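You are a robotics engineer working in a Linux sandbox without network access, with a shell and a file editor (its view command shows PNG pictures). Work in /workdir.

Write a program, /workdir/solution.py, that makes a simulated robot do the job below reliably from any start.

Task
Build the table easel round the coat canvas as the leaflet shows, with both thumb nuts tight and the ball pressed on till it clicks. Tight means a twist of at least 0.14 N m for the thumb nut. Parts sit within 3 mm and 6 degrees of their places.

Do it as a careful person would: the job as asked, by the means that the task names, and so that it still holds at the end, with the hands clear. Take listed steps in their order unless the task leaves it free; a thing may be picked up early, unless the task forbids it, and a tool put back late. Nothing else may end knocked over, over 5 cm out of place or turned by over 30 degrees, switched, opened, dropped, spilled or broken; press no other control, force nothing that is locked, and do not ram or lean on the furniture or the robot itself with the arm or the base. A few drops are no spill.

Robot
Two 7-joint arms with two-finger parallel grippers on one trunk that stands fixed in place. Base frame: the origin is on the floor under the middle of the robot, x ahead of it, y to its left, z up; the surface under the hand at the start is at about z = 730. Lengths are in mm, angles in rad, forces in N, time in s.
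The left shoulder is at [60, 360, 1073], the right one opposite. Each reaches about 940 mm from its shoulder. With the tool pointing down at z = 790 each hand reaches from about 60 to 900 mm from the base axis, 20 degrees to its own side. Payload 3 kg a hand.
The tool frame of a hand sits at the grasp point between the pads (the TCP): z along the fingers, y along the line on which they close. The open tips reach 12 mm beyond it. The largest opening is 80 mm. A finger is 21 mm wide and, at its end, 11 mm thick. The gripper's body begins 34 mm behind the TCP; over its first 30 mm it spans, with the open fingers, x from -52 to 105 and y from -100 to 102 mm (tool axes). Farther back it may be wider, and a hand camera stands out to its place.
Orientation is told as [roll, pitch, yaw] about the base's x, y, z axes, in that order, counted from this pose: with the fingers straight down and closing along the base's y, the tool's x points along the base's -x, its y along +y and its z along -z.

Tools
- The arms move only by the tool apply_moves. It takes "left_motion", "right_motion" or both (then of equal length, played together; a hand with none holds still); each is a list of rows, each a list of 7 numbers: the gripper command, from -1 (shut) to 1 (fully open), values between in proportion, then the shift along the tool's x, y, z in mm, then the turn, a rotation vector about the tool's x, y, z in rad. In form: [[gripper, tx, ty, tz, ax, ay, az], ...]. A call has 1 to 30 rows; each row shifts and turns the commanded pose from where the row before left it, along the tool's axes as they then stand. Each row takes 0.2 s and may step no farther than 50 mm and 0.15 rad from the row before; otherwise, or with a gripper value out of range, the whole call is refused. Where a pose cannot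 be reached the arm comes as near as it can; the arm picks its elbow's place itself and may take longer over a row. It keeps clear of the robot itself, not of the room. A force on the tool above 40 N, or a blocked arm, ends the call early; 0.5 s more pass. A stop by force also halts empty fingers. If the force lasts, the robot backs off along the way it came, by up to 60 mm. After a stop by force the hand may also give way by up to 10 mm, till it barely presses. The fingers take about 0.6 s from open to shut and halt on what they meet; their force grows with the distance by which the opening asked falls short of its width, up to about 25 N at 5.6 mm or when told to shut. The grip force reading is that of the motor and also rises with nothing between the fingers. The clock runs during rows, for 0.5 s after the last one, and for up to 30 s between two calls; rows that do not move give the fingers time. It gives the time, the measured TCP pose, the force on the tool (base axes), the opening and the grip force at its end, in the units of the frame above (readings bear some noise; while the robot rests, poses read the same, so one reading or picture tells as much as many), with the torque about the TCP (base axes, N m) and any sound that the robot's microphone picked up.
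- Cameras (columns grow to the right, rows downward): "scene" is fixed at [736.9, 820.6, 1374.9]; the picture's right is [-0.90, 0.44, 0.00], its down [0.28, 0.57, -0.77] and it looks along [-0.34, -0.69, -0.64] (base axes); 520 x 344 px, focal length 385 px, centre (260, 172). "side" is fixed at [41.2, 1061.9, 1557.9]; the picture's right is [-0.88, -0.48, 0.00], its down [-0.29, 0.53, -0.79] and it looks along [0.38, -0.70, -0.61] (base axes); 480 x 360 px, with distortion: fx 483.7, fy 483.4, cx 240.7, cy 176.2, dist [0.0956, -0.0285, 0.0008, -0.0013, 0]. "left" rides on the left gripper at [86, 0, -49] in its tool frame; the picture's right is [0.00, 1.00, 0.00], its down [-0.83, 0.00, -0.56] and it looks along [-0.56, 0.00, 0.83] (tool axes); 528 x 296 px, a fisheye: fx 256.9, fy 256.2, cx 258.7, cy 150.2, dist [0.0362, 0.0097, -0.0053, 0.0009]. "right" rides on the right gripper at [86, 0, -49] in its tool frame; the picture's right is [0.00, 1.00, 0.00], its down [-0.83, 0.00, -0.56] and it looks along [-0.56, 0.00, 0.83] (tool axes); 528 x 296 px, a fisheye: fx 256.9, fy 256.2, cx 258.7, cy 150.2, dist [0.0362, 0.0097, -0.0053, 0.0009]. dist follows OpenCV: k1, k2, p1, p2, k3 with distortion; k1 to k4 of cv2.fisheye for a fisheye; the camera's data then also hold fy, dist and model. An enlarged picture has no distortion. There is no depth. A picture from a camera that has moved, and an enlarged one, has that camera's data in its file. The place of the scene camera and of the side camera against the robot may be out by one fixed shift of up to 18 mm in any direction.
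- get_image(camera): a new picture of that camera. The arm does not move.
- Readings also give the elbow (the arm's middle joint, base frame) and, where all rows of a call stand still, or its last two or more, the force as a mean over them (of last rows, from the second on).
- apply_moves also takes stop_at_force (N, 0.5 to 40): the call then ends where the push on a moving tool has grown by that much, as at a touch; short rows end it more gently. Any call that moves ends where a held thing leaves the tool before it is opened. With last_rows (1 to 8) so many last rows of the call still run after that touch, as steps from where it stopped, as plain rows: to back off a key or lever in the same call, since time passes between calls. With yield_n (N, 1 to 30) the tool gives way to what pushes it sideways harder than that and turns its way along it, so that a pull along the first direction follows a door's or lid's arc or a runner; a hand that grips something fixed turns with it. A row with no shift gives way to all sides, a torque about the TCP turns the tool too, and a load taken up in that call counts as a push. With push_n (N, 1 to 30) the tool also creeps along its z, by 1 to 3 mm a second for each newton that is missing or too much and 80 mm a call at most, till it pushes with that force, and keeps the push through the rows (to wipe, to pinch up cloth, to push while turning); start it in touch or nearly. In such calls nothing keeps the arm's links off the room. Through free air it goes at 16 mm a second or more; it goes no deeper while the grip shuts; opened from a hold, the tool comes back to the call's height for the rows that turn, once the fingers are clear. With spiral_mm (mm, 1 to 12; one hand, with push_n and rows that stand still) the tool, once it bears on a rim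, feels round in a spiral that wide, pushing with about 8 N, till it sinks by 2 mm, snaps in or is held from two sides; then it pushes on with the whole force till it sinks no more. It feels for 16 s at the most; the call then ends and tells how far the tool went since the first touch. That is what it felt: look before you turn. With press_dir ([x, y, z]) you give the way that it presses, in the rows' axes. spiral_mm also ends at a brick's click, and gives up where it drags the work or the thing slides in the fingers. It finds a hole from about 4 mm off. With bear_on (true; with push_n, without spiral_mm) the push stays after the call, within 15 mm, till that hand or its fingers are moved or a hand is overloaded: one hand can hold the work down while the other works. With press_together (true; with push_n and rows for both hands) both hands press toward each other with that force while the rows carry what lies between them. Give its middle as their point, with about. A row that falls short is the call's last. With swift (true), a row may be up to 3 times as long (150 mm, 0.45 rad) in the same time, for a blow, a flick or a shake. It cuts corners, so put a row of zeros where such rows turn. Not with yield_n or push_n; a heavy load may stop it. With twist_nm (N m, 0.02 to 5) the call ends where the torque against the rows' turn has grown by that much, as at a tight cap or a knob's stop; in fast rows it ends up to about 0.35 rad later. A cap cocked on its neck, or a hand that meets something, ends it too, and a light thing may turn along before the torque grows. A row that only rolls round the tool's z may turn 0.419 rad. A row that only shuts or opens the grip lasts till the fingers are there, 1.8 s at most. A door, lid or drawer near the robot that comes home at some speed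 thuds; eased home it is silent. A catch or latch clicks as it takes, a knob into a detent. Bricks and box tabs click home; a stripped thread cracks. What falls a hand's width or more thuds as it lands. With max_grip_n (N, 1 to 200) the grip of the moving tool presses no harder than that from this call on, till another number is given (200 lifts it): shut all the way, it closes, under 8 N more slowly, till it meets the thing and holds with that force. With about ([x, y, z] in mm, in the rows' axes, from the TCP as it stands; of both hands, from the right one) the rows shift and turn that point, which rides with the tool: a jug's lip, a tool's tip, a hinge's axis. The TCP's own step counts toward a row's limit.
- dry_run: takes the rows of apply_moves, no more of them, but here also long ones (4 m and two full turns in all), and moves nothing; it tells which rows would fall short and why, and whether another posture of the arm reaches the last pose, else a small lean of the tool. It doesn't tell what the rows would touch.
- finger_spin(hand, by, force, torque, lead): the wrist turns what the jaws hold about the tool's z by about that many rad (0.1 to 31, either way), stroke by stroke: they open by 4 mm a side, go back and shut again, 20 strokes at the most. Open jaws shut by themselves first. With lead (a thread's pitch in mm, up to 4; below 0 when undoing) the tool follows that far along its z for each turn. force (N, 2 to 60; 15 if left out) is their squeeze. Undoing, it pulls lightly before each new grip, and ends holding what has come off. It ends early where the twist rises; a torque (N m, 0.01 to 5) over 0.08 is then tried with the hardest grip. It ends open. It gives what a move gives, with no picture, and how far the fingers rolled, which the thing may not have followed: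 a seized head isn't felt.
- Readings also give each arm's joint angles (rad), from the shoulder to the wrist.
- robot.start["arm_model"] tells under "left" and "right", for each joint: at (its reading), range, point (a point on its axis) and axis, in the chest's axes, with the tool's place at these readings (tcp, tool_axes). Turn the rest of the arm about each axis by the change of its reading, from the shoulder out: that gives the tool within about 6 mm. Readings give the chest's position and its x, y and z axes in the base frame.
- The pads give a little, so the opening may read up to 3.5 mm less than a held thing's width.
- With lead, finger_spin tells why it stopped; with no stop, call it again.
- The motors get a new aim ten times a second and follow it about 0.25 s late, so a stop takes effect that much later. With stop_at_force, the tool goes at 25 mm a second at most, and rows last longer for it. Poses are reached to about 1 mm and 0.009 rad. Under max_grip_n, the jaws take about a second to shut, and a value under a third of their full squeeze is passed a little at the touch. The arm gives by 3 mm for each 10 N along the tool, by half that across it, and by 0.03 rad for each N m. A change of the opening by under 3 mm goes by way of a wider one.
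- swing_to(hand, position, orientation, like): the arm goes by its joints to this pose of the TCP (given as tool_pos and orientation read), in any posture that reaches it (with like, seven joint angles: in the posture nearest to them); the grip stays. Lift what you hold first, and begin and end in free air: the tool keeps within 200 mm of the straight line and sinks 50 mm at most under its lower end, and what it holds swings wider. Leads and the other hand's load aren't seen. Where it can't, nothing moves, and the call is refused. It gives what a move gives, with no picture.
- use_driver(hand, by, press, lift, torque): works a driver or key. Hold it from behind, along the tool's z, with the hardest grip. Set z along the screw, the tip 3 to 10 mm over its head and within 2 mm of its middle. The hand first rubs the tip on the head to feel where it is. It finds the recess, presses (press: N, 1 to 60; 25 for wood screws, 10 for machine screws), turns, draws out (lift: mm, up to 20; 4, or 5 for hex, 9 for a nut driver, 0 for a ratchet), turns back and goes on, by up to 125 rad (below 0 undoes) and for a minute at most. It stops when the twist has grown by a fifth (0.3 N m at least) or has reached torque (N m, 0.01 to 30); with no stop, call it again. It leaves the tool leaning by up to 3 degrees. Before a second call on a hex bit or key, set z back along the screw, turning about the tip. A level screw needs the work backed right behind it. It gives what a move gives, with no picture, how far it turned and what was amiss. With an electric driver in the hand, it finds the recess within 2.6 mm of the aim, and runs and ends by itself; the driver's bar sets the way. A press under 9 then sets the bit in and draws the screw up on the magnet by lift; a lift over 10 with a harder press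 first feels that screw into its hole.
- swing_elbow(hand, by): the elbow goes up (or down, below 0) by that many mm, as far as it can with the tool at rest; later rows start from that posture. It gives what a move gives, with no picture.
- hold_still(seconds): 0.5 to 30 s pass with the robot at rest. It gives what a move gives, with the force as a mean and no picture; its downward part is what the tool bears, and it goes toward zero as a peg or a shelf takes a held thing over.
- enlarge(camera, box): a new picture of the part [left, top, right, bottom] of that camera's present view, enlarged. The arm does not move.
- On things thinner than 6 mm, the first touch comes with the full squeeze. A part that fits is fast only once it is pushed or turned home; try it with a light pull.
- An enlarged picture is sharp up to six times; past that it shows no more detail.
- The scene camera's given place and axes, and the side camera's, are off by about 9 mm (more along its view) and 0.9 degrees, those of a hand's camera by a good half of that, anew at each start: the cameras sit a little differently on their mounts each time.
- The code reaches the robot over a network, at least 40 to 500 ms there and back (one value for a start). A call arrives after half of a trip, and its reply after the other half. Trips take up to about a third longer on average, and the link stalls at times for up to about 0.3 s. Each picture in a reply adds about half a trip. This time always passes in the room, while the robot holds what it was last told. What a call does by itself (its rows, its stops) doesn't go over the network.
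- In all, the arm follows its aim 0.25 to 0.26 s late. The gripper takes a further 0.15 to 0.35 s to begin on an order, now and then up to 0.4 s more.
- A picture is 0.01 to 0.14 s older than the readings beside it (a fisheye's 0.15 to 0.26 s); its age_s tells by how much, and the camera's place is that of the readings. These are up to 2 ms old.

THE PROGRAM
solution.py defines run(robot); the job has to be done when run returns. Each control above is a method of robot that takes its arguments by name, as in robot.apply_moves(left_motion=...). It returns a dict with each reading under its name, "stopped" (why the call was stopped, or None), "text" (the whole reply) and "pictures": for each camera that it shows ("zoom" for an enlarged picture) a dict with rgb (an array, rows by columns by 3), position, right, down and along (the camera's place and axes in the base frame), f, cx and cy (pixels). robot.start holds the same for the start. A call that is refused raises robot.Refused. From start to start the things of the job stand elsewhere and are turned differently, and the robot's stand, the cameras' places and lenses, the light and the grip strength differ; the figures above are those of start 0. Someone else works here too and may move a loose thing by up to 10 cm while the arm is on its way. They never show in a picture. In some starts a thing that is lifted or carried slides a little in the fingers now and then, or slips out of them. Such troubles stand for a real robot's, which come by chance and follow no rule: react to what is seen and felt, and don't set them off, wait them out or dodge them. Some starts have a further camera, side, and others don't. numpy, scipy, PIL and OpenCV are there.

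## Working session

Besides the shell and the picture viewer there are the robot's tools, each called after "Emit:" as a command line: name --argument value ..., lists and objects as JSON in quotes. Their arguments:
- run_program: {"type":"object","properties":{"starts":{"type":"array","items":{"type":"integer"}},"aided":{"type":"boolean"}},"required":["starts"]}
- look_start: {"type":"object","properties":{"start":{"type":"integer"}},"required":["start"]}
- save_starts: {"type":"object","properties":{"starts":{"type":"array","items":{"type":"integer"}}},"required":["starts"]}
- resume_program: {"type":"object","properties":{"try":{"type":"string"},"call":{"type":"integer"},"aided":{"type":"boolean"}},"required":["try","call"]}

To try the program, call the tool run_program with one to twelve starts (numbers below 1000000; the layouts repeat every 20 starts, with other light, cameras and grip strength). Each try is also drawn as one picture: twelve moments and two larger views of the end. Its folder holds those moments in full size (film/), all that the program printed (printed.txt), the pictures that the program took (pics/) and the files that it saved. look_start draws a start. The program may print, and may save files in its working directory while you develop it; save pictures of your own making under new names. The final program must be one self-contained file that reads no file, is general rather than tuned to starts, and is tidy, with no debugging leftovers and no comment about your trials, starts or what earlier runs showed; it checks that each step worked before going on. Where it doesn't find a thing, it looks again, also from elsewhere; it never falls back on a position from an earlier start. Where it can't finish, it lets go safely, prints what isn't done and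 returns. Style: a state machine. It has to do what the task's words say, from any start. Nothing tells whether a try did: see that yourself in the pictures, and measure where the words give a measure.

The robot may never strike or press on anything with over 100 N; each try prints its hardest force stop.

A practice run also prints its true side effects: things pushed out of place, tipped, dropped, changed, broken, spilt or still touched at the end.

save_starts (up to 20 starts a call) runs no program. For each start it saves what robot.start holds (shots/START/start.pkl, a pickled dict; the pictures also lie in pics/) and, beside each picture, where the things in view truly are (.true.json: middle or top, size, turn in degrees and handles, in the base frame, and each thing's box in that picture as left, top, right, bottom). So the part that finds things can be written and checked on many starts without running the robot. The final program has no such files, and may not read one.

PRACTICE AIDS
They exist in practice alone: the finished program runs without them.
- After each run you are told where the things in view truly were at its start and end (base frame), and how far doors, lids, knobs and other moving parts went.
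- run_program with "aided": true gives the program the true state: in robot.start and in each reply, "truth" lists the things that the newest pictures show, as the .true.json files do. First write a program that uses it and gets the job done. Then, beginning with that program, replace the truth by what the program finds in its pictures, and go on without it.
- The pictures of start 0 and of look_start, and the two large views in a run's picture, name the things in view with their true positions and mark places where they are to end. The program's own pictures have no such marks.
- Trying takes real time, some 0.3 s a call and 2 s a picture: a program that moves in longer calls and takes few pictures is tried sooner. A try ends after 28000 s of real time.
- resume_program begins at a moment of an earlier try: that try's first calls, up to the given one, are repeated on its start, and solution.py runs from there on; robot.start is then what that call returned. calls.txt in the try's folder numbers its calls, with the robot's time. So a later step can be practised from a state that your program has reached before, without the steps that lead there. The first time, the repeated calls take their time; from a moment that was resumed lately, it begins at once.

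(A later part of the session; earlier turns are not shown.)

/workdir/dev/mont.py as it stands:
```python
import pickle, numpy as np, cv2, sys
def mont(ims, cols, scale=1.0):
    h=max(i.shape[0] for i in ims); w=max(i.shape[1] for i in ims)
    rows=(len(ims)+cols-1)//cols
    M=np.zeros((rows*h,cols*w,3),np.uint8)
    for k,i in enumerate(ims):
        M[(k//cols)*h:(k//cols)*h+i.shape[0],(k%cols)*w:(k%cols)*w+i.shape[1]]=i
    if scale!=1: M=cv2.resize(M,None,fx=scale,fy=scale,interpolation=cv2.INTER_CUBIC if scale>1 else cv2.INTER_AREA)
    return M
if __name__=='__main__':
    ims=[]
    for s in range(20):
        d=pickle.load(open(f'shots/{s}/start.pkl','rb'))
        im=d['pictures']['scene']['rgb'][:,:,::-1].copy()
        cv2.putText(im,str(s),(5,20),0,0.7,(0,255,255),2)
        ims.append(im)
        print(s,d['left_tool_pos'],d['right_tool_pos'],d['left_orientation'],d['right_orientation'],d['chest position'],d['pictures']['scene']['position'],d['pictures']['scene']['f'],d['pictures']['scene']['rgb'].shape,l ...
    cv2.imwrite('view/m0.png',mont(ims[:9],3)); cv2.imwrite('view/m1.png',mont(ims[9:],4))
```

```bash
cd /workdir; cat src/b_parts.py src/g_scout.py
```

```text
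# ---------------------------------------------------------------------------
# The kit. Each part's axes are those of the built easel: x to its back, z up.
# ---------------------------------------------------------------------------

DECK = 36.0                                            # top of the box over the mat
SOCKETS = frame((29.3, 0, 60.3), rot(8 * DEG * Y))     # between the two mouths; the easel leans back
POST_Y = 50.0
RING = (-49.8, -62.0)
CLIP_X, CLIP_Y = -56.5, (-6.0, 40.0)
SLOT_Z = (8.0, 31.0)
MAT_HALF, MAT_THICKNESS = np.array([170.0, 350.0]), 8.0
TABLE = np.array([(-210.0, -915.0), (490.0, 435.0)])   # its corners, from the middle of the mat
PAGE = turn(30 * DEG * Y)                              # how the leaflet leans
PEG_HOLE, SHOULDER, STUD_TOP = 35.7, 138.0, 166.0      # over an upright's foot
PEG_PIN = 17.5
BALL_MIDDLE = 11.8


def make_box():
    s = Shape(4.0).block((-77.5, 77.5), (-90, 90), (0, DECK), base=False)
    s.add(Shape(3.0).block((-16, 16), (-75, 75), (-25, 0), base=False), SOCKETS)
    s.step = 2.5
    s.rectangle(-77.5, (-29, 29), SLOT_Z)
    s.lathe([(21.2, DECK), (21.2, DECK + 6.5)], (*RING, 0))
    s.circle((*RING, DECK + 6.5), 17.3).circle((*RING, DECK + 6.5), 21.2)
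    for y, side in itertools.product(CLIP_Y, (-1, 1)):
        across, (middle, inner, lip, outer) = (y - 4, y + 4), CLIP_X + side * np.array([0, 6, 8.5, 11.8])
        s.block((middle, outer), across, (DECK, DECK + 7), edges='')
        s.block((inner, outer), across, (DECK, DECK + 13), edges='')
        s.block((lip, outer), across, (DECK, DECK + 16), edges='').rectangle((lip, outer), across, DECK + 16)
        for edge in across:
            s.line((outer, edge, DECK), (outer, edge, DECK + 16))
    return s.done()


def make_upright():
    s = Shape().block((-7, 7), (-7, 7), (1.5, SHOULDER), base=False)
    s.block((-5.5, 5.5), (-5.5, 5.5), (0, 1.5), edges='').rectangle((-5.5, 5.5), (-5.5, 5.5), 0)
    s.step = 1.5
    s.lathe([(2.55, SHOULDER), (2.55, STUD_TOP - 1), (1.6, STUD_TOP)])
    return s.circle((-7, 0, PEG_HOLE), 2.8, X).circle((7, 0, PEG_HOLE), 2.8, X).done()


def make_ledge():
    s = Shape().block((-38, 13), (-72, 72), (0, 12)).block((-38, -32.3), (-72, 72), (12, 16.7), base=False)
    s.block((-12.8, -8.5), (-38, 38), (12, 16.7), base=False)
    for y in (-POST_Y, POST_Y):
        s.rectangle((-7.5, 7.5), (y - 7.5, y + 7.5), 12)
    return s.done()


def make_rail():
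    s = Shape().block((-13, 13), (-65, 65), (0, 18)).rectangle((-5.5, 5.5), (-9.5, 9.5), 18)
    return s.circle((0, -POST_Y, 18), 3.5).circle((0, POST_Y, 18), 3.5).done()


def make_mast():
    s = Shape().block((-5, 5), (-9, 9), (0, 88), edges='z').lathe([(3.5, 88), (3.5, 96.5), (2.2, 98)])
    return s.rectangle((-3.5, 3.5), (-7.5, 7.5), 0).rectangle((-4, 4), (-8, 8), 88).done()


def make_clamp():
    s = Shape(2.0).block((-37, 11), (-22, 22), (0, 16)).block((-37, -33), (-22, 22), (-6, 0))
    return s.rectangle((-5.5, 5.5), (-9.5, 9.5), 16).done()


def make_drawer():
    s = Shape().block((0, 118.5), (-28, 28), (0, 3), edges='')
    for x, y in (((0, 6), (-28, 28)), ((113, 118.5), (-28, 28)), ((0, 118.5), (-28, -24)), ((0, 118.5), (24, 28))):
        s.block(x, y, (0, 22), edges='')
    s.rectangle((0, 118.5), (-28, 28), 0).rectangle((0, 118.5), (-28, 28), 22).rectangle((6, 113), (-24, 24), 22)
    for x, y in itertools.product((0, 118.5), (-28, 28)):
        s.line((x, y, 0), (x, y, 22))
    s.step = 1.5
    s.lathe([(3.3, 0), (3.3, 7)], (0, 0, 11), -X)
    return s.lathe([(5, 6.5), (6.1, 7.6), (6.1, 12.8), (4.8, 14)], (0, 0, 11), -X).done()


def make_peg():
    s = Shape(1.5).lathe([(1.5, 0), (2.6, 1.9), (2.6, PEG_PIN)])
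    return s.lathe([(6, PEG_PIN), (6.35, PEG_PIN + 0.4), (6.35, 37.2), (4.8, 39)]).done()


def make_nut():
    s = Shape(1.5).lathe([(6.4, 0), (7, 0.6), (7, 3.8)]).lathe([(10.6, 3.8), (11.7, 4.9), (11.7, 12.9), (10.6, 14)])
    return s.circle((0, 0, 14), 3.3).circle((0, 0, 0), 3.3).done()


def make_ball():
    a = np.radians(np.arange(-56, 89, 16))
    s = Shape(1.5).lathe(np.column_stack([11.9 * np.cos(a), BALL_MIDDLE + 11.9 * np.sin(a)]))
    return s.lathe([(7.5, 0), (7.5, 3)]).circle((0, 0, 0), 3.7).done()


def make_pot():
    s = Shape(2.0).lathe([(16.5, 0), (17.05, 27.8)]).lathe([(17.4, 27.8), (17.4, 30)])
    return s.circle((0, 0, 30), 15.7).circle((0, 0, 30), 17.4).done()


def make_brush():
    s = Shape(2.0).lathe([(2.8, -60), (4.5, -42), (5, -25), (5, 20), (3.8, 40)], axis=Y)
    return s.lathe([(3.8, 40), (3.6, 48), (0.6, 60)], axis=Y).done()


def make_canvas():
    return Shape(5.0).block((-8, 8), (-50, 50), (0, 150)).done()


def make_mat():
    """The work mat with its grey rests; the origin is the middle of its top."""
    (x, y), s = MAT_HALF, Shape(8.0)
    s.rectangle((-x, x), (-y, y), 0)
    for side in (-1, 1):
        s.block((-x, x), (side * y - side, side * y), (-MAT_THICKNESS, 0), edges='')
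        s.block((side * x - side, side * x), (-y, y), (-MAT_THICKNESS, 0), edges='')
    s.step = 4.0
    s.block((-16, 6), (-313, -229), (0, 20), base=False)
    for y in (-140, -170):
        s.block((101, 137), (y - 4, y + 4), (0, 7), base=False)
    for x in (117.5, 142.5):
        s.block((x - 4, x + 4), (-310, -240), (0, 16), base=False)
    for x, y in (*itertools.product((-125, -73), (202, 290)), (135, 210), (135, 270), (53, -205), (53, -251)):
        s.block((x - 12, x + 12), (y - 4, y + 4), (0, 8), edges='')
    for x, y in itertools.product((43.5, 62.5), (-205, -251)):
        s.block((x - 2.5, x + 2.5), (y - 4, y + 4), (8, 15), edges='')
    return s.lathe([(3, 0), (3, 8)], (-74, -299, 0)).done()


def make_leaflet():
    """The leaflet on its stand; the origin is on the table, under the middle of its lower edge."""
    page = Shape(10.0).block((0, 4), (-210, 210), (6, 306), edges='').rectangle(0, (-210, 210), (6, 306))
    for z in (14.5, 102, 189, 276.5):
        page.line((0, -201, z), (0, 201, z))
    for y, z in ((-201.5, 14.5), (-121, 102), (-40.3, 14.5), (40.3, 102), (121, 14.5), (201.5, 14.5)):
        page.line((0, y, z), (0, y, 276.5))
    page.step = 3.0
    page.rectangle(0, (-158, -83), (23, 85))
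    return Shape().add(page, PAGE).block((0, 190), (-210, 210), (0, 4), edges='').done(9.0)


def make_room():
    """The walls and the shelf round the table, in the mat's axes."""
    s = Shape().block((TABLE[1][0], TABLE[1][0] + 1), (TABLE[0][1], TABLE[1][1]), (0, 700), edges='')
    s.block((-400, TABLE[1][0]), (TABLE[0][1] - 1, TABLE[0][1]), (0, 700), edges='')
    return s.block((80, TABLE[1][0]), (TABLE[1][1] + 10, TABLE[1][1] + 200), (0, 700), edges='').done(30.0)


SHAPES = {'mat': make_mat(), 'leaflet': make_leaflet(), 'room': make_room(),
          'box': make_box(), 'upright': make_upright(), 'ledge': make_ledge(), 'rail': make_rail(),
          'mast': make_mast(), 'clamp': make_clamp(), 'drawer': make_drawer(), 'peg': make_peg(),
          'nut': make_nut(), 'ball': make_ball(), 'pot': make_pot(), 'brush': make_brush(),
          'canvas': make_canvas()}
# ---------------------------------------------------------------------------
# Looking about with the hands' cameras
# ---------------------------------------------------------------------------

LOOSE = ('upright', 'upright', 'peg', 'peg', 'ledge', 'rail', 'nut', 'nut', 'mast', 'clamp', 'ball',
         'drawer', 'pot', 'brush')
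CANVAS_STAND = frame((130, -275, 0))                   # on the mat
# Where the cameras stand over the mat, for each hand.
STATIONS = (((-240, 170), (-10, 170), (-130, -40)), ((-240, -300), (-10, -310), (-130, -140)))
# The views that tell how a camera sits on its hand: azimuth, elevation, distance.
ROUND_THE_BOX = ((-60, 50, 270), (-75, 30, 180), (0, 30, 270), (0, 55, 160), (75, 30, 180), (60, 50, 270), (0, 84, 270))


def direction(azimuth, elevation):
    """From a thing toward a viewer; azimuth 0 is the robot's side of it (degrees)."""
    a, e = azimuth * DEG, elevation * DEG
    return np.array([-np.cos(a) * np.cos(e), np.sin(a) * np.cos(e), np.sin(e)])


def outline_points(thing):
    return apply(thing.pose, thing.shape.cloud[::1 + len(thing.shape.cloud) // 40])


class Scout:
    """Finds the things on the table and keeps their poses up to date."""

    def __init__(self, rig, world):
        self.rig, self.world = rig, world
        self.box = None
        self.sweeps = 0

    def take_turn(self, arm):
        """Send the other arm out of the way."""
        park(self.world, self.rig.other(arm))
        return arm

    def nearer_arm(self, point):
        return min(self.rig.arms, key=lambda arm: np.linalg.norm(arm.chain.points[1] - point))

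    def first_look(self):
        """Find the mat from high up."""
        world, views = self.world, []
        for arm in self.rig.arms:
            arm.move(shifted(arm.pose, 60 * Z), pace=20)
        for ahead, aside in ((400, 260), (500, 340), (300, 200)):
            for arm in self.rig.arms[::-1]:
                travel(world, arm, frame((ahead, 0, TABLE_HEIGHT + 500) + aside * arm.outward, TOOL_DOWN)
                       @ turn(0.1 * Y))
            for arm, y in itertools.product(self.rig.arms, (-260, 260)):
                views.append(arm.picture(arm.pose[:3, 3] * (1, 1, 0) + (220, y, TABLE_HEIGHT), 900))
            pose = find_mat(views)
            if pose is not None:
                world.mat = world.add('mat', pose)
                world.add('room', pose)
                return views
        raise Trouble('the work mat is not in sight')

    def sweep(self):
        """Pictures of the whole table, from other places each time."""
        views, phase = [], 2.4 * self.sweeps
        stray = 70 * min(self.sweeps, 1) * np.array([np.cos(phase), np.sin(phase)])
        self.sweeps += 1
        for arm, stations in zip(self.rig.arms, STATIONS):
            self.take_turn(arm)
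            for station in stations:
                pose = frame(apply(self.world.mat.pose, (*(station + stray), 400)) + 86 * X, TOOL_DOWN) @ turn(0.12 * Y)
                inward = unit((arm.chain.points[1] - pose[:3, 3]) * (1, 1, 0))
                choices = [shifted(pose, d * inward) for d in range(0, 400, 15)]
                pose = choices[np.argmin(np.maximum(arm.chain.solve(np.array(choices))[1], 1.0))]
                if try_travel(self.world, arm, pose):
                    views += [arm.picture(pose[:3, 3] + (50, y, -400), 470) for y in (-170, 170)]
        return views

    def by_camera(self, views):
        return [[view for view in views if view.camera is arm.camera] for arm in self.rig.arms]

    def line_up_cameras(self, views):
        """A first guess of how the cameras sit: each is shifted till both show the mat in one place."""
        poses = [find_mat(own) if own else None for own in self.by_camera(views)]
        if all(pose is not None for pose in poses):
            mat = self.world.mat.pose = between(*poses, 0.5)
            for own, pose in zip(self.by_camera(views), poses):
                own[0].camera.offset = own[0].camera.offset @ frame((mat - pose)[:3, 3] @ own[0].pose[:3, :3])
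                for view in own:
                    view.correct()

    def table_area(self):
        return apply(self.world.mat.pose, (70, -110, 0)), (300, 560)

    def find_prints(self, views):
        """Set out the room, the leaflet and the canvas anew round the mat; tells whether they were seen."""
        world, mat = self.world, self.world.mat.pose
        canvas = find_canvas(views, mat @ CANVAS_STAND, 0.5)
        if canvas is None:
            return False
        world.things = [thing for thing in world.things if thing.kind not in ('room', 'leaflet', 'canvas')]
        world.add('room', mat)
        world.add('leaflet', find_print('leaflet', views, mat @ frame((240, 0, -MAT_THICKNESS)), (72, 150, 21))[1])
        world.add('canvas', canvas)
        return True

    def views_from(self, arm, stations, things, size):
        """Pictures of some things, from as near as the hand gets to each azimuth, elevation and distance."""
        points, views = np.vstack([outline_points(thing) for thing in things]), []
        self.take_turn(arm)
        for azimuth, elevation, distance in stations:
            wish = direction(azimuth, elevation)
            if go_and_see(self.world, arm, points, distance,
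                          lambda directions: 3 * np.linalg.norm(directions - wish, axis=1), things):
                views.append(arm.picture((points.min(0) + points.max(0)) / 2, size))
        return views

    def survey(self):
        """Find everything, and calibrate the cameras on it."""
        world = self.world
        for arm in self.rig.arms:
            arm.camera = Camera()
        first, views = self.first_look(), []
        for _ in range(3):
            views += self.sweep()
            self.line_up_cameras(views)
            calibrate([world.mat], views, (16, 12, 10, 8, 6, 4, 3, 2))
            for view in first:
                view.correct()
            found = self.find_prints(views + first) and find_parts(
                world, ['box'], views + first, world.screens(), *self.table_area())
            note('fixed', p6(world.mat.pose), found and len(found), len(views))  # dev
            if found:
                break
            snap('fixed', views + first, [(SHAPES['mat'], world.mat.pose)])  # dev
        else:
            raise Trouble('the box or the canvas is not in sight')
        self.box = world.add('box', level(found[0][1]))
        for arm in self.rig.arms[::-1]:
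            views += self.views_from(arm, ROUND_THE_BOX, [self.box], 290)
        calibrate([world.mat, self.box], views, (10, 8, 6, 5, 4, 3, 3, 2, 2, 1.5))
        shares = [agreement(self.box.shape, self.box.pose, own, within=0.7)[0] for own in self.by_camera(views)]
        note('calibrated', tuple(shares))  # dev
        if min(shares) < 0.75 - 0.04 * self.sweeps:
            raise Trouble('the two cameras do not agree about the box')
        self.find_prints(views)
        self.add_found(views, *self.table_area())
        sturdy = [part for part in world.loose() if MATERIAL.get(part.kind) == 'beech']
        calibrate([world.mat, self.box, *sturdy], views, (3, 2, 2, 1.5, 1, 1))
        self.search_blind_spots(views)

    def missing(self):
        return list((Counter(LOOSE) - Counter(thing.kind for thing in self.world.things)).elements())

    def add_found(self, views, middle, half):
        """Add the missing parts that the views show in a rectangle; those found make the rest easier to tell."""
        found = True
        while found and self.missing():
            found = find_parts(self.world, self.missing(), views, self.world.screens(), middle, half)
            for kind, pose in found:
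                self.world.add(kind, pose)

    def search_blind_spots(self, views):
        """While parts are missing, look at the places that the views show worst."""
        world, (middle, half) = self.world, self.table_area()
        spots = middle + [(x, y, 0) for x in range(-half[0], half[0], 20) for y in range(-half[1], half[1], 20)]
        reach = np.min([np.linalg.norm(spots - arm.chain.points[1], axis=1) for arm in self.rig.arms], 0)
        spots = spots[world.on_table(spots) & (reach < 900)] + 6 * Z
        spots = spots[~screened(middle + 1e5 * Z, spots, self.world.screens())]
        shown = np.linalg.norm(spots - self.box.centre, axis=1) / 400
        for _ in range(4):
            if not self.missing():
                return
            for view in views:
                seen = view.contains(view.project(spots), 10) & ~view.hidden(spots, self.world.screens())
                shown += seen * unit(view.eye - spots)[:, 2] ** 2
            patch = np.linalg.norm(spots - spots[shown.argmin()], axis=1) < 80
            shown[patch] += 1.5
            views = self.look_round(spots[patch], 300, 260)
            self.add_found(views, spots[patch].mean(0), (130, 130))

    def look_round(self, points, size, distance, but=()):
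        """Two pictures of some points, from well separated directions if the hand gets there."""
        views, middle = [], points.mean(0)
        arm = self.take_turn(self.nearer_arm(middle))

        def dislike(directions):
            cost = 0.4 * np.abs(directions[:, 2] - (0.9 if views else 0.62))
            return cost + sum(5 * np.maximum(directions @ unit(view.eye - middle) - 0.62, 0) for view in views)

        for _ in range(2):
            if go_and_see(self.world, arm, points, distance, dislike, but, elevations=(84, 68, 54, 41)):
                views.append(arm.picture(middle, size))
        return views

    def inspect(self, part):
        """Look closely at a loose part and renew its pose; gives the views, or None if it is gone."""
        radius = part.shape.radius
        views = self.look_round(outline_points(part), 2 * radius + 50, max(170, 2.6 * radius), [part])
        others = self.world.screens(part)
        if part.kind == 'canvas':
            share, pose = find_print('canvas', views, self.world.stood(part.pose), (6, 6, 3), others)
            found = [('canvas', pose)] * bool(share > 0.6)
        else:
            kinds = ['peg', 'nut'] if MATERIAL[part.kind] == 'brass' else [part.kind]
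            found = [(kind, lay_flat(self.world, kind, pose, views, others)) for kind, pose in
                     find_parts(self.world, kinds, views, others, part.centre, (radius + 30,) * 2, part)]
        if not found:
            return None
        before = part.centre
        part.kind, part.pose = found[0]
        for near in self.world.loose():
            if 0 < np.linalg.norm(near.centre - part.centre) < radius + near.shape.radius + 30:
                near.pose = fit(near.shape, near.pose, views, (3, 2, 1.5, 1), (1.5, 1.5, 0.3, 0.003, 0.003, 0.02),
                                self.world.screens(near))
        return views if np.linalg.norm(part.centre - before) < 15 else self.inspect(part)

    def take_stock(self):
        """Forget where the loose parts were, and find them all anew."""
        views = self.sweep()
        self.world.things = [thing for thing in self.world.things if thing.built_in or thing.kind == 'canvas']
        self.add_found(views, *self.table_area())
        self.search_blind_spots(views)

    def look_for(self, part):
        """Forget where a part was, and search round that place."""
        if part.kind == 'canvas':
            return self.look_for_canvas(part)
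        self.world.things.remove(part)
        middle = np.r_[part.centre[:2], self.world.floor(part.centre)]
        patch = middle + [(x, y, 10) for x in range(-90, 91, 45) for y in range(-90, 91, 45)]
        self.add_found(self.look_round(patch, 420, 330), middle, (190, 190))

    def look_for_canvas(self, canvas):
        """Search from the front for the canvas standing upright, round its last place and round its stand."""
        for place in (self.world.stood(canvas.pose), self.world.mat.pose @ CANVAS_STAND):
            canvas.pose = place
            views = self.views_from(self.nearer_arm(canvas.centre), ((-35, 35, 380), (35, 35, 380)), [canvas], 430)
            snap('canvas', views, [(canvas.shape, place)])  # dev
            pose = find_canvas(views, place, 0.6, self.world.screens(canvas))
            if pose is not None:
                canvas.pose = self.world.stood(pose)
                return

    def find_box(self):
        """The box's pose, searched for round its last place."""
        middle = self.box.pose[:3, 3]
        patch = middle + [(x, y, 30) for x in (-130, 0, 130) for y in (-130, 0, 130)]
        views = self.look_round(patch, 560, 420, self.world.standing())
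        others = [(part.shape, part.pose) for part in self.world.loose()]
        for _, pose in find_parts(self.world, ['box'], views, others, middle, (220, 220), self.box):
            return level(shifted(pose, (middle[2] - pose[2, 3]) * Z))
        raise Trouble('the box is not in sight')

    def find(self, kind, near):
        """A loose part of a kind, freshly seen, with the views of it."""
        swept = False
        for _ in range(6):
            parts = [part for part in self.world.loose() if part.kind == kind]
            if parts:
                part = min(parts, key=lambda part: np.linalg.norm(part.centre - near))
                views = self.inspect(part)
                if not views:
                    self.look_for(part)
                elif part.kind == kind:
                    return part, views
            elif not swept:
                swept = True
                self.take_stock()
        raise Trouble(f'no {kind} is in sight')
```

```bash
cd /workdir; cat dev/lib.py; cat dev/fake.py; cat dev/lg.sh dev/seg.sh; dev/seg.sh 040_start104 'drawer FIND' 'zzzz' '.' 45 220 | head -70; ls runs/040_start104/snap | tail -20; ls runs/040_start104/ck | tail -40 | head -20
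```

```text
import glob,pickle,sys,time
sys.path.insert(0,'/workdir/dev')
from mont import mont
for _f in sorted(glob.glob('/workdir/src/*.py')): exec(compile(open(_f).read(),_f,'exec'))
np.set_printoptions(precision=2,suppress=True,linewidth=160)
def overlay(view,things,up=1,col=(0,0,255),flip=True,others=(),label=None):
    im=view.rgb[:,:,::-1].copy()
    if up!=1: im=cv2.resize(im,None,fx=up,fy=up,interpolation=cv2.INTER_CUBIC)
    for sh,T in things:
        p,px,n=visible_edges(sh,T,view,others)
        for q in px: cv2.circle(im,tuple(int(round(((v+0.5)*up-0.5)*16)) for v in q),14,col,-1,cv2.LINE_AA,4)
    if flip: im=im[::-1,::-1].copy()
    if label: cv2.putText(im,label,(5,20),0,0.6,(0,255,255),2)
    return im
def p6(T): return np.r_[T[:3,3],np.degrees(rotvec(T))]
def edge_report(sh,T,views,reach=1.2):
    """per straight edge: 3D offset of the real edge from the model's"""
    acc={}
    for v in views:
        p,px,n=visible_edges(sh,T,v)
        if not len(p): continue
        sc=v.scale(apply(T,sh.centre)); off,st=nearest_edges(v,px,n,reach*sc)
        r=pixel_rates(v,apply(T,p),n)@T[:3,:3]/sc
        for i in range(len(p)):
            j=np.flatnonzero((sh.points==p[i]).all(1))
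            if not len(j): continue
            t=np.abs(sh.tangents[j[0]])
            if t.max()<0.99999: continue
            key=tuple('*' if t[a]>0.5 else round(float(p[i,a]),1) for a in range(3))
            acc.setdefault(key,[]).append((*r[i],off[i]/sc,st[i]))
    out=[]
    for k,a in sorted(acc.items(),key=lambda x:str(x[0])):
        a=np.array(a)
        if a[:,4].sum()<5: continue
        s=robust_step(a[:,:3],a[:,3],a[:,4],0.25,np.eye(3)*0.3,np.zeros(3))
        out.append('('+' '.join('*' if k[i]=='*' else f'{k[i]:g}{s[i]:+.1f}' for i in range(3))+')')
    print(' '.join(out))
NAMES={'upright':'easel upright','ledge':'easel ledge','rail':'head rail','mast':'easel mast','drawer':'pencil drawer','clamp':'canvas clamp','ball':'ball finial','peg':'brass peg','nut':'thumb nut','pot':'blue water pot','brush':'short red brush','box':'easel box','canvas':'coat canvas'}
def load_world(run):
    T,C=pickle.load(open(run+'/world.pkl','rb')); w=World()
    for k,P in T: w.add(k,P)
    w.mat=w.things[0]; cams={}
    for s,(o,st) in zip(SIDES,C): cams[s]=Camera(); cams[s].offset=o; cams[s].stretch=st
    return w,cams
def load_views(run,cams=None):
    out=[]; cams=cams or {s:Camera() for s in SIDES}
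    for tag,side,p,arms in pickle.load(open(run+'/log.pkl','rb')):
        v=View(p,cams[side]); v.side=side; v.tag=tag
        v.screens=[((finger_shape if s==side else hand_shape)(round(o)),T) for s,(T,o) in zip(SIDES,arms)]
        out.append(v)
    return out
def vs_truth(s,kind,P):
    c=apply(P,SHAPES[kind].centre)
    t=min([t for t in truth(s) if t['name']==NAMES[kind]],key=lambda t:np.linalg.norm(t['centre']-c))
    return c-t['centre'],np.degrees(np.arccos((P[:3,:3]@(Y if kind=='brush' else Z))[2])),t['tilt']
import json,os
def truth(start):
    out=[]
    for f in ('side','left','right','scene'):
        fn=f'/workdir/shots/{start%20}/pics/000_{f}.true.json'
        if os.path.exists(fn):
            for t in json.load(open(fn))['things']:
                if not any(t['name']==o['name'] and t['centre']==o['centre'] for o in out): out.append(t)
    return out

LIE=rot(np.pi/2*X)
def kit(b):
    def lying(kind,c): return Thing(kind,frame(b+c,LIE)@frame(-SHAPES[kind].centre))
    return [Thing('mat',frame(b+(-47.5,0,0))),Thing('box',frame(b)),lying('upright',(-172.5,237,15)),lying('upright',(-120.5,237,15)),lying('mast',(87.5,236,17)),Thing('canvas',frame(b+(82.5,-275,0))),Thing('brush',frame(b+(5.5,-225,13)))]
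def true_box(start):
    b=np.array([t for t in truth(start) if t['name']=='easel upright'][0]['centre'],float); u=[t['centre'] for t in truth(start) if t['name']=='easel upright']
    b=np.array([np.round((min(x[0] for x in u)+172.5-537.5)/50)*50+537.5,u[0][1]-237,738]); return b
_p6=p6
exec(compile(open('/workdir/dev/harness.py').read(),'harness','exec'))
def note(*a): print(*a)
def snap(*a,**k): pass
def ck(run,pat): return _load(sorted(glob.glob(f'/workdir/runs/{run}*/ck/*{pat}*'))[0])
def snapped(run,pat): return _load(sorted(glob.glob(f'/workdir/runs/{run}*/snap/*{pat}*.pkl'))[0])
def sub_fit(sh,T,views,sel,reach=1.5,radial=None,others=()):
    """3D shift (+ radius change) of the selected edge points"""
    d=np.zeros(4)
    for reach in (2.0,1.2,0.8,0.6):
        J=[];r=[];w=[]
        for v in views:
            p,px,n=visible_edges(sh,T,v,others)
            k=sel(p)
            if k.sum()<3: continue
            p=p[k]; n=n[k]; rad=radial(p) if radial else 0*p
            W=apply(T,p+d[:3]+d[3]*rad); px=v.project(W); sc=v.scale(W.mean(0))
            off,st=nearest_edges(v,px,n,max(reach*sc,1.5)); ra=pixel_rates(v,W,n)@T[:3,:3]/sc
            J.append(np.c_[ra,(ra*rad).sum(1)]); r.append(off/sc); w.append(st)
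        if not J: return None
        d=d+robust_step(np.vstack(J),np.concatenate(r),np.concatenate(w),0.4*reach,np.eye(4)*0.15,d)
    return d.round(2),sum(len(x) for x in r)
def all_views(run,lo=0,hi=9999,tags=('ALIGN','CONFIRM','VERIFY','nut')):
    out=[]
    cks=sorted(glob.glob(f'/workdir/runs/{run}*/ck/*'))
    for f in sorted(glob.glob(f'/workdir/runs/{run}*/snap/*.pkl')):
        n=int(os.path.basename(f)[:4])
        if lo<=n<=hi and any(t in f for t in tags):
            views,th=_load(f); b=_load([c for c in cks if int(os.path.basename(c)[:4])>=n][0])
            for v in views:
                v.side=0 if len(v.screens[0][0].solids)==8 else 1; v.n=n
                v.others=[(t.shape,t.pose) for t in b.world.things if t.kind not in('mat','room','box','leaflet')]
            out+=views
    return out

def crop(v,things,P,k=9,h=220,others=()):
    k=k/v.scale(P); im=overlay(v,things,up=k,flip=False,others=others); c=(v.project(P)*k).astype(int)
    return np.pad(im,((h,h),(h,h),(0,0)))[c[1]:c[1]+2*h,c[0]:c[0]+2*h][::-1,::-1]
exec(open('/workdir/dev/lib.py').read())
class Fake:
    class Refused(Exception): pass
    def __init__(s): s.n=0
    def bind(s,b,pic):
        s.b=b; s.pic=pic; s.st={a.side:dict(T=a.pose.copy(),q=a.q.copy(),o=a.opening) for a in b.rig.arms}
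    def reply(s):
        r={'stopped':None,'text':'clock: 1'}; s.n+=1
        for k,v in s.st.items():
            r.update({k+'_tool_pos':v['T'][:3,3],k+'_orientation':Rotation.from_matrix(v['T'][:3,:3]@TOOL_DOWN).as_euler('xyz'),k+'_joint angles':v['q'],k+'_ft_force':np.random.normal(0,.6,3),k+'_moment':np.random.normal(0,.025,3),k+'_opening':v['o']})
        return r
    def arm(s,k): return s.b.rig.arms[SIDES.index(k)]
    def apply_moves(s,**k):
        for side in SIDES:
            for row in k.get(side+'_motion',()):
                v=s.st[side]; v['T']=v['T']@frame(row[1:4],rot(row[4:])); v['q']=s.arm(side).chain.solve(v['T'],v['q'])[0][0]
                if row[0]>-1: v['o']=40*(row[0]+1)
        return s.reply()
    def swing_to(s,hand,position,orientation,like):
        s.st[hand].update(T=frame(position,Rotation.from_euler('xyz',orientation).as_matrix()@TOOL_DOWN),q=np.array(like)); return s.reply()
    def hold_still(s,seconds): return s.reply()
    def enlarge(s,camera,box):
        C=s.st[camera]['T']@MOUNT
        return {'pictures':{'zoom':dict(rgb=s.pic,position=C[:3,3],right=C[:3,0],down=C[:3,1],along=C[:3,2],f=600,cx=264,cy=264)}}
def fake(run,pat):
    r=Fake(); b=_load(sorted(glob.glob(f'/workdir/runs/{run}*/ck/*{pat}*'))[0],r); r.bind(b,np.random.randint(100,110,(528,528,3)).astype(np.uint8))
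    for k,v in dict(misses=0,doubted=None).items(): vars(b).setdefault(k,v)
    if not isinstance(b.doubts,Counter): b.doubts=Counter()
    b.rig.clicked=False
    for a in b.rig.arms: a.moment=np.zeros(3)
    return b
#!/bin/bash
# lg.sh RUN [grep-pattern] [width]: compact log
f=/workdir/runs/$1/log.txt; [ -f $f ] || f=$(ls /workdir/runs/$1*/log.txt)
sed -e 's/array(//g; s/\])/]/g; s/np.float64//g; s/  */ /g; s/\[ /[/g; s/ \]/]/g; s/ cpu.*//; s/ [0-9]*s\]/]/; s/\b0\./\./g' $f | grep -E "${2:-.}" | cut -c1-${3:-230}
#!/bin/bash
# seg.sh RUN 'from regex' 'to regex' 'grep regex' [n] [width]
awk "/$2/{f=1} /$3/{if(f)exit} f" /workdir/runs/$1/log.txt | sed -e 's/array(//g; s/\])/]/g; s/np.float64//g; s/  */ /g; s/\[ /[/g; s/ \]/]/g; s/ cpu.*//; s/ [0-9]*s\]/]/; s/\b0\./\./g; s/\(\.[0-9][0-9]\)[0-9]*/\1/g' | grep -E "${4:-.}" | head -${5:-40} | cut -c1-${6:-180}
[924] == drawer FIND
[932] lay flat drawer .28 -.46 (.79, .8)
[932] part [440.73 9.75 737.82 .02 .01 8.26] plan direct right .45 .77 grip [40. . 18.14 -. -170. -.] z [-.17 -.02 -.98] 72
[932] == drawer PICK
[938] last look [.01 -.07 -.02 .12 -.08 .01] .72 290
[941] closed 55.2 56 [.03 .33 .21 .05 .16 -.13] [.2 -.4 -.4]
[942] == drawer CARRY
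[942] route direct .33 z [-.17 -. -.98] x [-.98 -. .17] 66 1
[943] == drawer ALIGN
[961] in hand [-.99 -.45 -.16 .23 .25 -.] .64
[962] box [-1.28 .47 -.08 -. -. .17] .75 793
[962] easel [687.86 80.38 738.3 .01 .01 .39] [[.01, .01, .05], [.02, -.07, -.01], [.01, .04, -.02], [-.08, .07, -.02], [-.07, .09, .]]
[962] joint [-.07 -. -.02 .02 -.18 .08] supports [[., ., ., ., ., .]]
[962] shares 
[962] == drawer INSERT
[964] caught 0 ((118.33), [. , -.12, .18]) .19
[967] dip 1.4 ((116.12), [. , .06, -.12]) aside [-. .27 -.29] load [-1.5 1.6 -.2 . -.02 -.06] sag [.19 -.12 -.11 .1 .03 .11]
[968] entered 1 ((115.06), [. , -.24, -.08]) 2.37
[969] fed ((75.23), [. , -.52, -.32]) aside [. -.17 -.06] F [-.2 .5 -.9] M [.03 . .01]
[969] clicked False
[969] == drawer CONFIRM
[973] box [-2.63 3.27 .01 . -. -.37] .71 147
[973] easel [685.2 83.62 738.31 .01 .01 .02] [[.01, -.01, .], [-.02, -.02, .01], [.02, .01, -.02]]
[973] locate [-73.72 -.06 .41 .2 -.06 .08] .56 541
[973] confirm [-73.72 -.06 .41 .2 -.06 .08] slid [1.51 4.33 -.41 -.36 -.22 .1]
[974] released [-.3 .6 .3] 66.6
[975] == drawer VERIFY
[979] box [2.77 -3.17 -.1 . -. .42] .78 957
[979] easel [688.22 80.33 738.21 .01 . .4] [[-. , .08, -.01], [.01, -.12, .04], [-.01, .09, -.02]]
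[979] locate [-76.81 .74 -1.35 -. .19 -.16] .61 648
[979] == drawer PUSH
[980] reach right .55 [-27.97 . 18.69 177.27 . 31.26] [.34 . -.94]
[990] pushed [-2.15 -.18 2.5 -.01 -. -.02] [.1 -.3 -.8] False
[993] == drawer VERIFY
[1005] box [-.95 -.73 .02 -. -. -.21] .76 1009
[1005] easel [687.13 79.62 738.22 .01 . .18] [[., ., .], [-.11, -.02, .02], [-.05, -.09, -.01], [-.05, -.04, .]]
[1005] locate [2.29 .03 .01 -. -.01 -.01] .62 58
[1005] == drawer NEXT_STEP
[1005] == pot FIND
[1015] lay flat pot 2.16 .87 (.89, .9)
[1015] part [648.03 -129.11 738.58 .04 -.02 173.84] plan direct right .33 .39 grip [. . 26.14 . 170. .] z [.12 .13 -.98] 50.4
[1015] == pot PICK
[1020] last look [.09 -.06 -.07 -.3 -.06 .52] .84 218
[1023] closed 33.7 34.4 [-.18 -.1 -1.34 .1 .23 .05] [-.6 -.6 .1]
[1024] == pot CARRY
0938_pick.jpg
0938_pick.pkl
0962_ALIGN.jpg
0962_ALIGN.pkl
0973_CONFIRM.jpg
0973_CONFIRM.pkl
0979_VERIFY.jpg
0979_VERIFY.pkl
1005_VERIFY.jpg
1005_VERIFY.pkl
1020_pick.jpg
1020_pick.pkl
1044_ALIGN.jpg
1044_ALIGN.pkl
1064_VERIFY.jpg
1064_VERIFY.pkl
1067_VERIFY.jpg
1067_VERIFY.pkl
1079_VERIFY.jpg
1079_VERIFY.pkl
0943_drawer_ALIGN.pkl
0962_drawer_INSERT.pkl
0969_drawer_CONFIRM.pkl
0975_drawer_VERIFY.pkl
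0979_drawer_PUSH.pkl
0993_drawer_VERIFY.pkl
1005_drawer_NEXT_STEP.pkl
1005_pot_FIND.pkl
1015_pot_PICK.pkl
1024_pot_CARRY.pkl
1027_pot_ALIGN.pkl
1044_pot_CARRY.pkl
1044_pot_PUT_DOWN.pkl
1055_drawer_VERIFY.pkl
1055_pot_NEXT_STEP.pkl
1064_drawer_VERIFY.pkl
1089_drawer_FIND.pkl
1150_drawer_FIND.pkl
1150_drawer_RECOVER.pkl
1211_drawer_FIND.pkl
```

View /workdir/runs/040_start104/snap/0938_pick.jpg

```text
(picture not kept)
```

```bash
cd /workdir; cat src/c_vision.py
```

```text
# ---------------------------------------------------------------------------
# Pictures, and fitting a shape's edges to them
# ---------------------------------------------------------------------------

TONE = 64
CAMERA_ERROR = (6, 6, 6, 0.012, 0.012, 0.012)          # mm and rad, of a camera on its mount
VIEW_ERROR = (0.15, 0.15, 0.15, 0.0007, 0.0007, 0.0007)   # of one picture as a whole


class Camera:
    """How a hand's camera differs from what the robot states of it, and how well that is known."""

    def __init__(self):
        self.offset, self.known = np.eye(4), certainty(CAMERA_ERROR)


class View:
    """An undistorted picture with its camera's pose (x right, y down, z along)."""

    def __init__(self, picture, camera):
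        self.rgb, self.camera = np.asarray(picture['rgb']), camera
        self.middle = np.array([picture['cx'], picture['cy']], float)
        self.given, self.f = camera_pose(picture), float(picture['f'])
        self.size = np.array(self.rgb.shape[1::-1])
        self.screens = []
        self._cache = {}
        self.correct()

    def correct(self, error=np.zeros(6)):
        self.pose = self.given @ self.camera.offset @ frame(error[:3], rot(error[3:]))

    @property
    def eye(self):
        return self.pose[:3, 3]

    def project(self, points):
        q = (np.asarray(points, float) - self.eye) @ self.pose[:3, :3]
        return self.f * q[..., :2] / np.maximum(q[..., 2:], 1.0) + self.middle

    def project_sheet(self, points):
        """The same for an array of rows and columns, but faster."""
        K = np.array([[self.f, 0, self.middle[0]], [0, self.f, self.middle[1]], [0, 0, 1]])
        q = cv2.transform(points.astype(np.float32), K @ inv(self.pose)[:3])
        return q[..., :2] / np.maximum(q[..., 2:], 1)

    def ray(self, pixels):
        xy = (np.asarray(pixels, float) - self.middle) / self.f
        return np.concatenate([xy, np.ones_like(xy[..., :1])], -1) @ self.pose[:3, :3].T

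    def at_height(self, pixels, z):
        ray = self.ray(pixels)
        return self.eye + ray * (z - self.eye[2]) / ray[..., 2:]

    def scale(self, point):
        """Pixels to the mm at a point."""
        return self.f / np.maximum((point - self.eye) @ self.pose[:3, 2], 20.0)

    def contains(self, pixels, margin=0):
        inside = (pixels >= margin) & (pixels <= self.size - 1 - margin)
        return inside[..., 0] & inside[..., 1]

    def hidden(self, points, others=()):
        """Which points lie behind the hands or the other things."""
        return screened(self.eye, points, [*self.screens, *others])

    def tones(self, blur):
        """The picture smoothed, in steps of 1/TONE."""
        if blur not in self._cache:
            self._cache[blur] = cv2.GaussianBlur(TONE * self.rgb.astype(np.int16), (0, 0), blur)
        return self._cache[blur]


def screened(eye, points, solids):
    """Which points cannot be seen from eye for the solids, a list of (shape, pose)."""
    hidden = np.zeros(len(points), bool)
    rays = points - eye
    for shape, T in solids if len(points) else ():
        centre = apply(T, shape.centre) - eye
        s = np.clip(rays @ centre / (rays ** 2).sum(1), 0, 1)
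        near = np.linalg.norm(s[:, None] * rays - centre, axis=1) < shape.radius
        if near.any():
            back = inv(T)
            hidden[near] |= shape.blocks(apply(back, eye), apply(back, points[near]))
    return hidden


def camera_pose(picture):
    axes = np.column_stack([picture['right'], picture['down'], picture['along']])
    u, _, vt = np.linalg.svd(axes.astype(float))
    return frame(picture['position'], u @ vt)


def sample(image, pixels):
    pixels = pixels.astype(np.float32)
    return cv2.remap(image, pixels[..., 0], pixels[..., 1], cv2.INTER_LINEAR,
                     borderMode=cv2.BORDER_REPLICATE)


def visible_edges(shape, pose, view, others=()):
    """A shape's edge points in a view: in its own axes, as pixels, and their normals."""
    centre = apply(pose, shape.centre)
    if not view.contains(view.project(centre), -2 * shape.radius * view.scale(centre)):
        return np.zeros((0, 3)), np.zeros((0, 2)), np.zeros((0, 2))
    points, tangents = shape.edges(apply(inv(pose), view.eye))
    world = apply(pose, points)
    pixels = view.project(world)
    along = view.project(world + tangents @ pose[:3, :3].T) - pixels
    keep = view.contains(pixels, 3) & (np.linalg.norm(along, axis=1) > 0.25 * view.scale(pose[:3, 3]))
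    keep[keep] = ~view.hidden(world[keep], others)
    along = unit(along[keep])
    return points[keep], pixels[keep], np.column_stack([-along[:, 1], along[:, 0]])


def nearest_edges(view, pixels, normals, reach):
    """Offset (pixels) and strength of the picture's edge across each point."""
    step = max(0.7, reach / 10)
    k = np.arange(-np.ceil(reach / step) - 2, np.ceil(reach / step) + 3) * step
    image = view.tones(0.6 if step < 1 else 1.0 if step < 2 else 1.8)
    across = pixels[:, None] + k[None, :, None] * normals[:, None]
    along = max(1.5, step) * np.column_stack([normals[:, 1], -normals[:, 0]])[:, None]
    profile = sum(sample(image, across + s * along).astype(np.float32) for s in (-1, 0, 1)) / (3 * TONE) + 25
    change = (profile[:, 2:] - profile[:, :-2]) / cv2.blur(profile, (9, 1), borderType=cv2.BORDER_REPLICATE)[:, 1:-1]
    change = np.linalg.norm(2 * change - change.mean(2, keepdims=True), axis=2)     # colour counts above brightness
    left, mid, right = change[:, :-2], change[:, 1:-1], change[:, 2:]
    merit = np.sqrt(mid) * np.exp(-0.5 * (k[2:-2] / reach) ** 2) * ((mid >= left) & (mid >= right))
    rows, best = np.arange(len(pixels)), merit.argmax(1)
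    a, b, c = left[rows, best], mid[rows, best], right[rows, best]
    offset = k[2:-2][best] + step * np.clip(0.5 * (c - a) / np.maximum(2 * b - a - c, 1e-6), -0.5, 0.5)
    return offset, np.where(merit[rows, best] > 0, np.clip((b - 0.025) / 0.15, 0, 1), 0)


def pixel_rates(view, world, normals):
    """How far each pixel moves along its normal for a shift of its point."""
    q = (world - view.eye) @ view.pose[:3, :3]
    slope = -(normals * q[:, :2]).sum(1) / q[:, 2]
    return (view.f / q[:, 2:] * np.column_stack([normals, slope])) @ view.pose[:3, :3].T


def edge_misses(shape, pose, view, reach, others):
    """A shape's visible edge points, the directions in which they miss the picture's edges, by how many mm,
    and how strong and how finely drawn those edges are; None if there are no such points.
    """
    points, pixels, normals = visible_edges(shape, pose, view, others)
    if not len(points):
        return None
    offset, strength = nearest_edges(view, pixels, normals, max(reach * view.scale(apply(pose, shape.centre)), 1.5))
    world = apply(pose, points)
    scale = view.scale(world)
    return world, pixel_rates(view, world, normals) / scale[:, None], offset / scale, strength, scale


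def nudge(pose, centre, step):
    """Shift a pose by step[:3] and turn it about centre by step[3:]."""
    R = rot(step[3:])
    return frame(R @ (pose[:3, 3] - centre) + centre + step[:3], R @ pose[:3, :3])


def difference(shape, pose, other):
    """The nudge about a shape's centre that takes it from the other pose to this one."""
    return np.r_[apply(pose, shape.centre) - apply(other, shape.centre), rotvec(pose @ inv(other))]


def robust_step(J, residual, weight, spread, prior, drift):
    """Weighted least squares that pays little heed to outliers."""
    step = np.zeros(J.shape[1])
    for _ in range(4):
        w = weight / (1 + ((residual - J @ step) / spread) ** 2)
        step = np.linalg.solve((J.T * w) @ J + prior, (J.T * w) @ residual - prior @ drift)
    return step


def fit(shape, pose, views, reaches=(4, 2.5, 1.5, 1, 0.6, 0.6), sigma=(10, 10, 10, 0.3, 0.3, 0.3),
        others=()):
    """Move a pose till the shape's edges lie on those of the views.

    reaches: how far (mm) edges are sought in each round; sigma: how far the
    pose is expected to be off along and about the three axes, or its certainty.
    """
    first = pose
    prior = sigma if np.ndim(sigma) == 2 else certainty(sigma)
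    for reach in reaches:
        centre = apply(pose, shape.centre)
        found = list(filter(None, (edge_misses(shape, pose, view, reach, others) for view in views)))
        if not found:
            break
        world, rates, misses, strength, scale = map(np.concatenate, zip(*found))
        step = robust_step(np.hstack([rates, np.cross(world - centre, rates)]), misses,
                           strength / (0.3 ** 2 + scale ** -2), 0.35 * reach, prior, difference(shape, pose, first))
        pose = nudge(pose, centre, step)
    return pose


def agreement(shape, pose, views, others=(), within=0.5):
    """The share of a shape's visible edges that the views bear out, and their number."""
    found = []
    for view in views:
        points, pixels, normals = visible_edges(shape, pose, view, others)
        if len(points):
            near = max(within * view.scale(apply(pose, shape.centre)), 1.2)
            offset, strength = nearest_edges(view, pixels, normals, 1.5 * near)
            found.append(np.sqrt(strength) * np.exp(-0.5 * (offset / near) ** 2))
    found = np.concatenate(found) if found else np.zeros(0)
    return found.sum() / (len(found) + 3), len(found)


def edge_map(view, blur):
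    """Along which way edges run at each pixel, as the cosine and sine of twice their angle; 0 where there are none."""
    down, across = np.gradient(np.log(view.tones(1.0).astype(np.float32) / TONE + 25), axis=(0, 1))
    slope = across + 1j * down
    slope = 2 * slope - slope.mean(2, keepdims=True)
    way = (slope ** 2).sum(2) / ((np.abs(slope) ** 2).sum(2) + 0.03 ** 2)
    return cv2.GaussianBlur(np.dstack([way.real, way.imag]).astype(np.float32), (0, 0), blur)


def slides(pivot, normal, reach, angle):
    """Many small moves in the plane across one of a pivot's axes: shifts within reach, and turns about that axis."""
    across, steps = swing(Z, normal)[:, :2], np.arange(-reach, reach + 1, 3)
    shifts = np.array([frame(across @ shift) for shift in itertools.product(steps, steps)])
    turns = np.array([turn(a * normal) for a in np.linspace(-angle, angle, 15)])
    return pivot @ (shifts[:, None] @ turns).reshape(-1, 4, 4) @ inv(pivot)


def scan(shape, pose, moves, views, others, count=4):
    """The poses, after the few of many moves, that lay a shape's edges best along the views' edges."""
    poses, scores = moves @ pose, np.zeros(len(moves))

    def placed(points):
        return points @ poses[:, :3, :3].transpose(0, 2, 1) + poses[:, None, :3, 3]

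    for view in views:
        points, _, normals = visible_edges(shape, pose, view, others)
        if len(points):
            pixels, doubled = view.project_sheet(placed(points)), (normals @ (1, 1j)) ** 2
            ways = sample(edge_map(view, 1.2 * view.scale(apply(pose, shape.centre))), pixels)
            scores += ((ways[..., 0] * doubled.real + ways[..., 1] * doubled.imag) * view.contains(pixels)).sum(1)
    corners, best = placed(shape.vertices[::1 + len(shape.vertices) // 16]), []
    for _ in range(count):
        best.append(poses[scores.argmax()])
        scores[np.linalg.norm(corners - corners[scores.argmax()], axis=2).max(1) < 5] = -np.inf
    return best


def lever(offset):
    """Turns a nudge about one point into the same nudge about another, that lies at an offset from it."""
    A = np.eye(6)
    A[:3, 3:] = np.cross(offset, np.eye(3))
    return A


def certainty(sigma, thing=None, axes=None):
    """The weights of a pose's six errors, from how large they may be along and about some axes."""
    A = np.eye(6) if axes is None else np.kron(np.eye(2), axes[:3, :3].T) @ lever(axes[:3, 3] - thing.centre)
    return A.T @ np.diag(1 / np.square(sigma, dtype=float)) @ A


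def best_fit(shape, starts, views, others, sigma, margin=0.0):
    """The best of the fits from several starting poses, and its agreement. The first has a head start of margin."""
    fits = [fit(shape, pose, views, (4, 3, 2, 1.5, 1), sigma, others) for pose in starts]
    shares = np.array([agreement(shape, pose, views, others, 0.7)[0] for pose in fits])
    best = shares.argmax() if shares.max() > shares[0] + margin else 0
    return fits[best], shares[best]


# A thing is at about this place in its parent's axes (or in the base's, if that is None), with this certainty.
Tie = namedtuple('Tie', 'thing parent place weights')


def edge_equations(thing, view, reach, screens):
    """For each edge point of a thing: its rates for errors of the camera and of the thing, its miss and weight."""
    others = [(other.shape, other.pose) for other in screens if other is not thing]
    found = edge_misses(thing.shape, thing.pose, view, reach, others)
    if not found:
        return None
    (world, rates, misses, strength, scale), R = found, view.pose[:3, :3]
    seeing = -np.hstack([rates @ R, np.cross(world - view.eye, rates) @ R])
    J = np.hstack([seeing, seeing, rates, np.cross(world - thing.centre, rates)])
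    return J, misses, strength / (0.8 ** 2 + scale ** -2)


def adjust(ties, views, reaches, screens):
    """Fit the tied things, the cameras' mounts and each picture's own small error together."""
    things = list(dict.fromkeys(tie.thing for tie in ties))
    cameras = list(dict.fromkeys(view.camera for view in views))
    at = {key: np.arange(6 * i, 6 * i + 6) for i, key in enumerate([*cameras, *views, *things])}
    fixed = block_diag(*[camera.known for camera in cameras], *[certainty(VIEW_ERROR)] * len(views),
                       np.zeros((6 * len(things),) * 2))
    moved = np.zeros(len(fixed))
    for reach in reaches:
        prior, pull = fixed.copy(), -fixed @ moved
        for thing, parent, place, weights in ties:
            J = np.zeros((6, len(fixed)))
            J[:, at[thing]] = np.eye(6)
            if parent:
                J[:, at[parent]], place = -lever(thing.centre - parent.centre), parent.pose @ place
            prior += J.T @ weights @ J
            pull -= J.T @ weights @ difference(thing.shape, thing.pose, place)
        blocks = [(np.r_[at[view.camera], at[view], at[thing]], edge_equations(thing, view, reach, screens))
                  for view in views for thing in things]
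        step = np.zeros(len(fixed))
        for _ in range(4):
            H, g = prior.copy(), pull.copy()
            for columns, (J, miss, weight) in (block for block in blocks if block[1]):
                weighted = J.T * (weight / (1 + ((miss - J @ step[columns]) / (0.4 * reach)) ** 2))
                H[np.ix_(columns, columns)] += weighted @ J
                g[columns] += weighted @ miss
            step = np.linalg.solve(H, g)
        moved += step
        for camera in cameras:
            camera.offset = camera.offset @ frame(step[at[camera]][:3], rot(step[at[camera]][3:]))
        for view in views:
            view.correct(moved[at[view]])
        for thing in things:
            thing.pose = nudge(thing.pose, thing.centre, step[at[thing]])
    spread = np.linalg.inv(H)
    for camera in cameras:
        camera.known = np.linalg.inv(spread[np.ix_(at[camera], at[camera])])


def calibrate(things, views, reaches):
    """Find anew how the cameras sit on the hands, from pictures of the mat and of things that rest on it."""
    mat, ties = things[0], []
    for view in views:
        view.camera.known = certainty(CAMERA_ERROR)
    for thing in things:
        tilt = 1e-5 if thing.kind in ('mat', 'box') else 0.03
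        ties.append(Tie(thing, None, thing.pose, certainty((20, 20, 20, tilt, tilt, 0.1))))
        if thing.kind == 'box':
            place = inv(mat.pose) @ thing.pose
            ties.append(Tie(thing, mat, shifted(place, -place[2, 3] * Z), certainty((99, 99, 0.1, 9, 9, 9))))
    adjust(ties, views, reaches, [thing for thing in things if thing.kind == 'box'])
```

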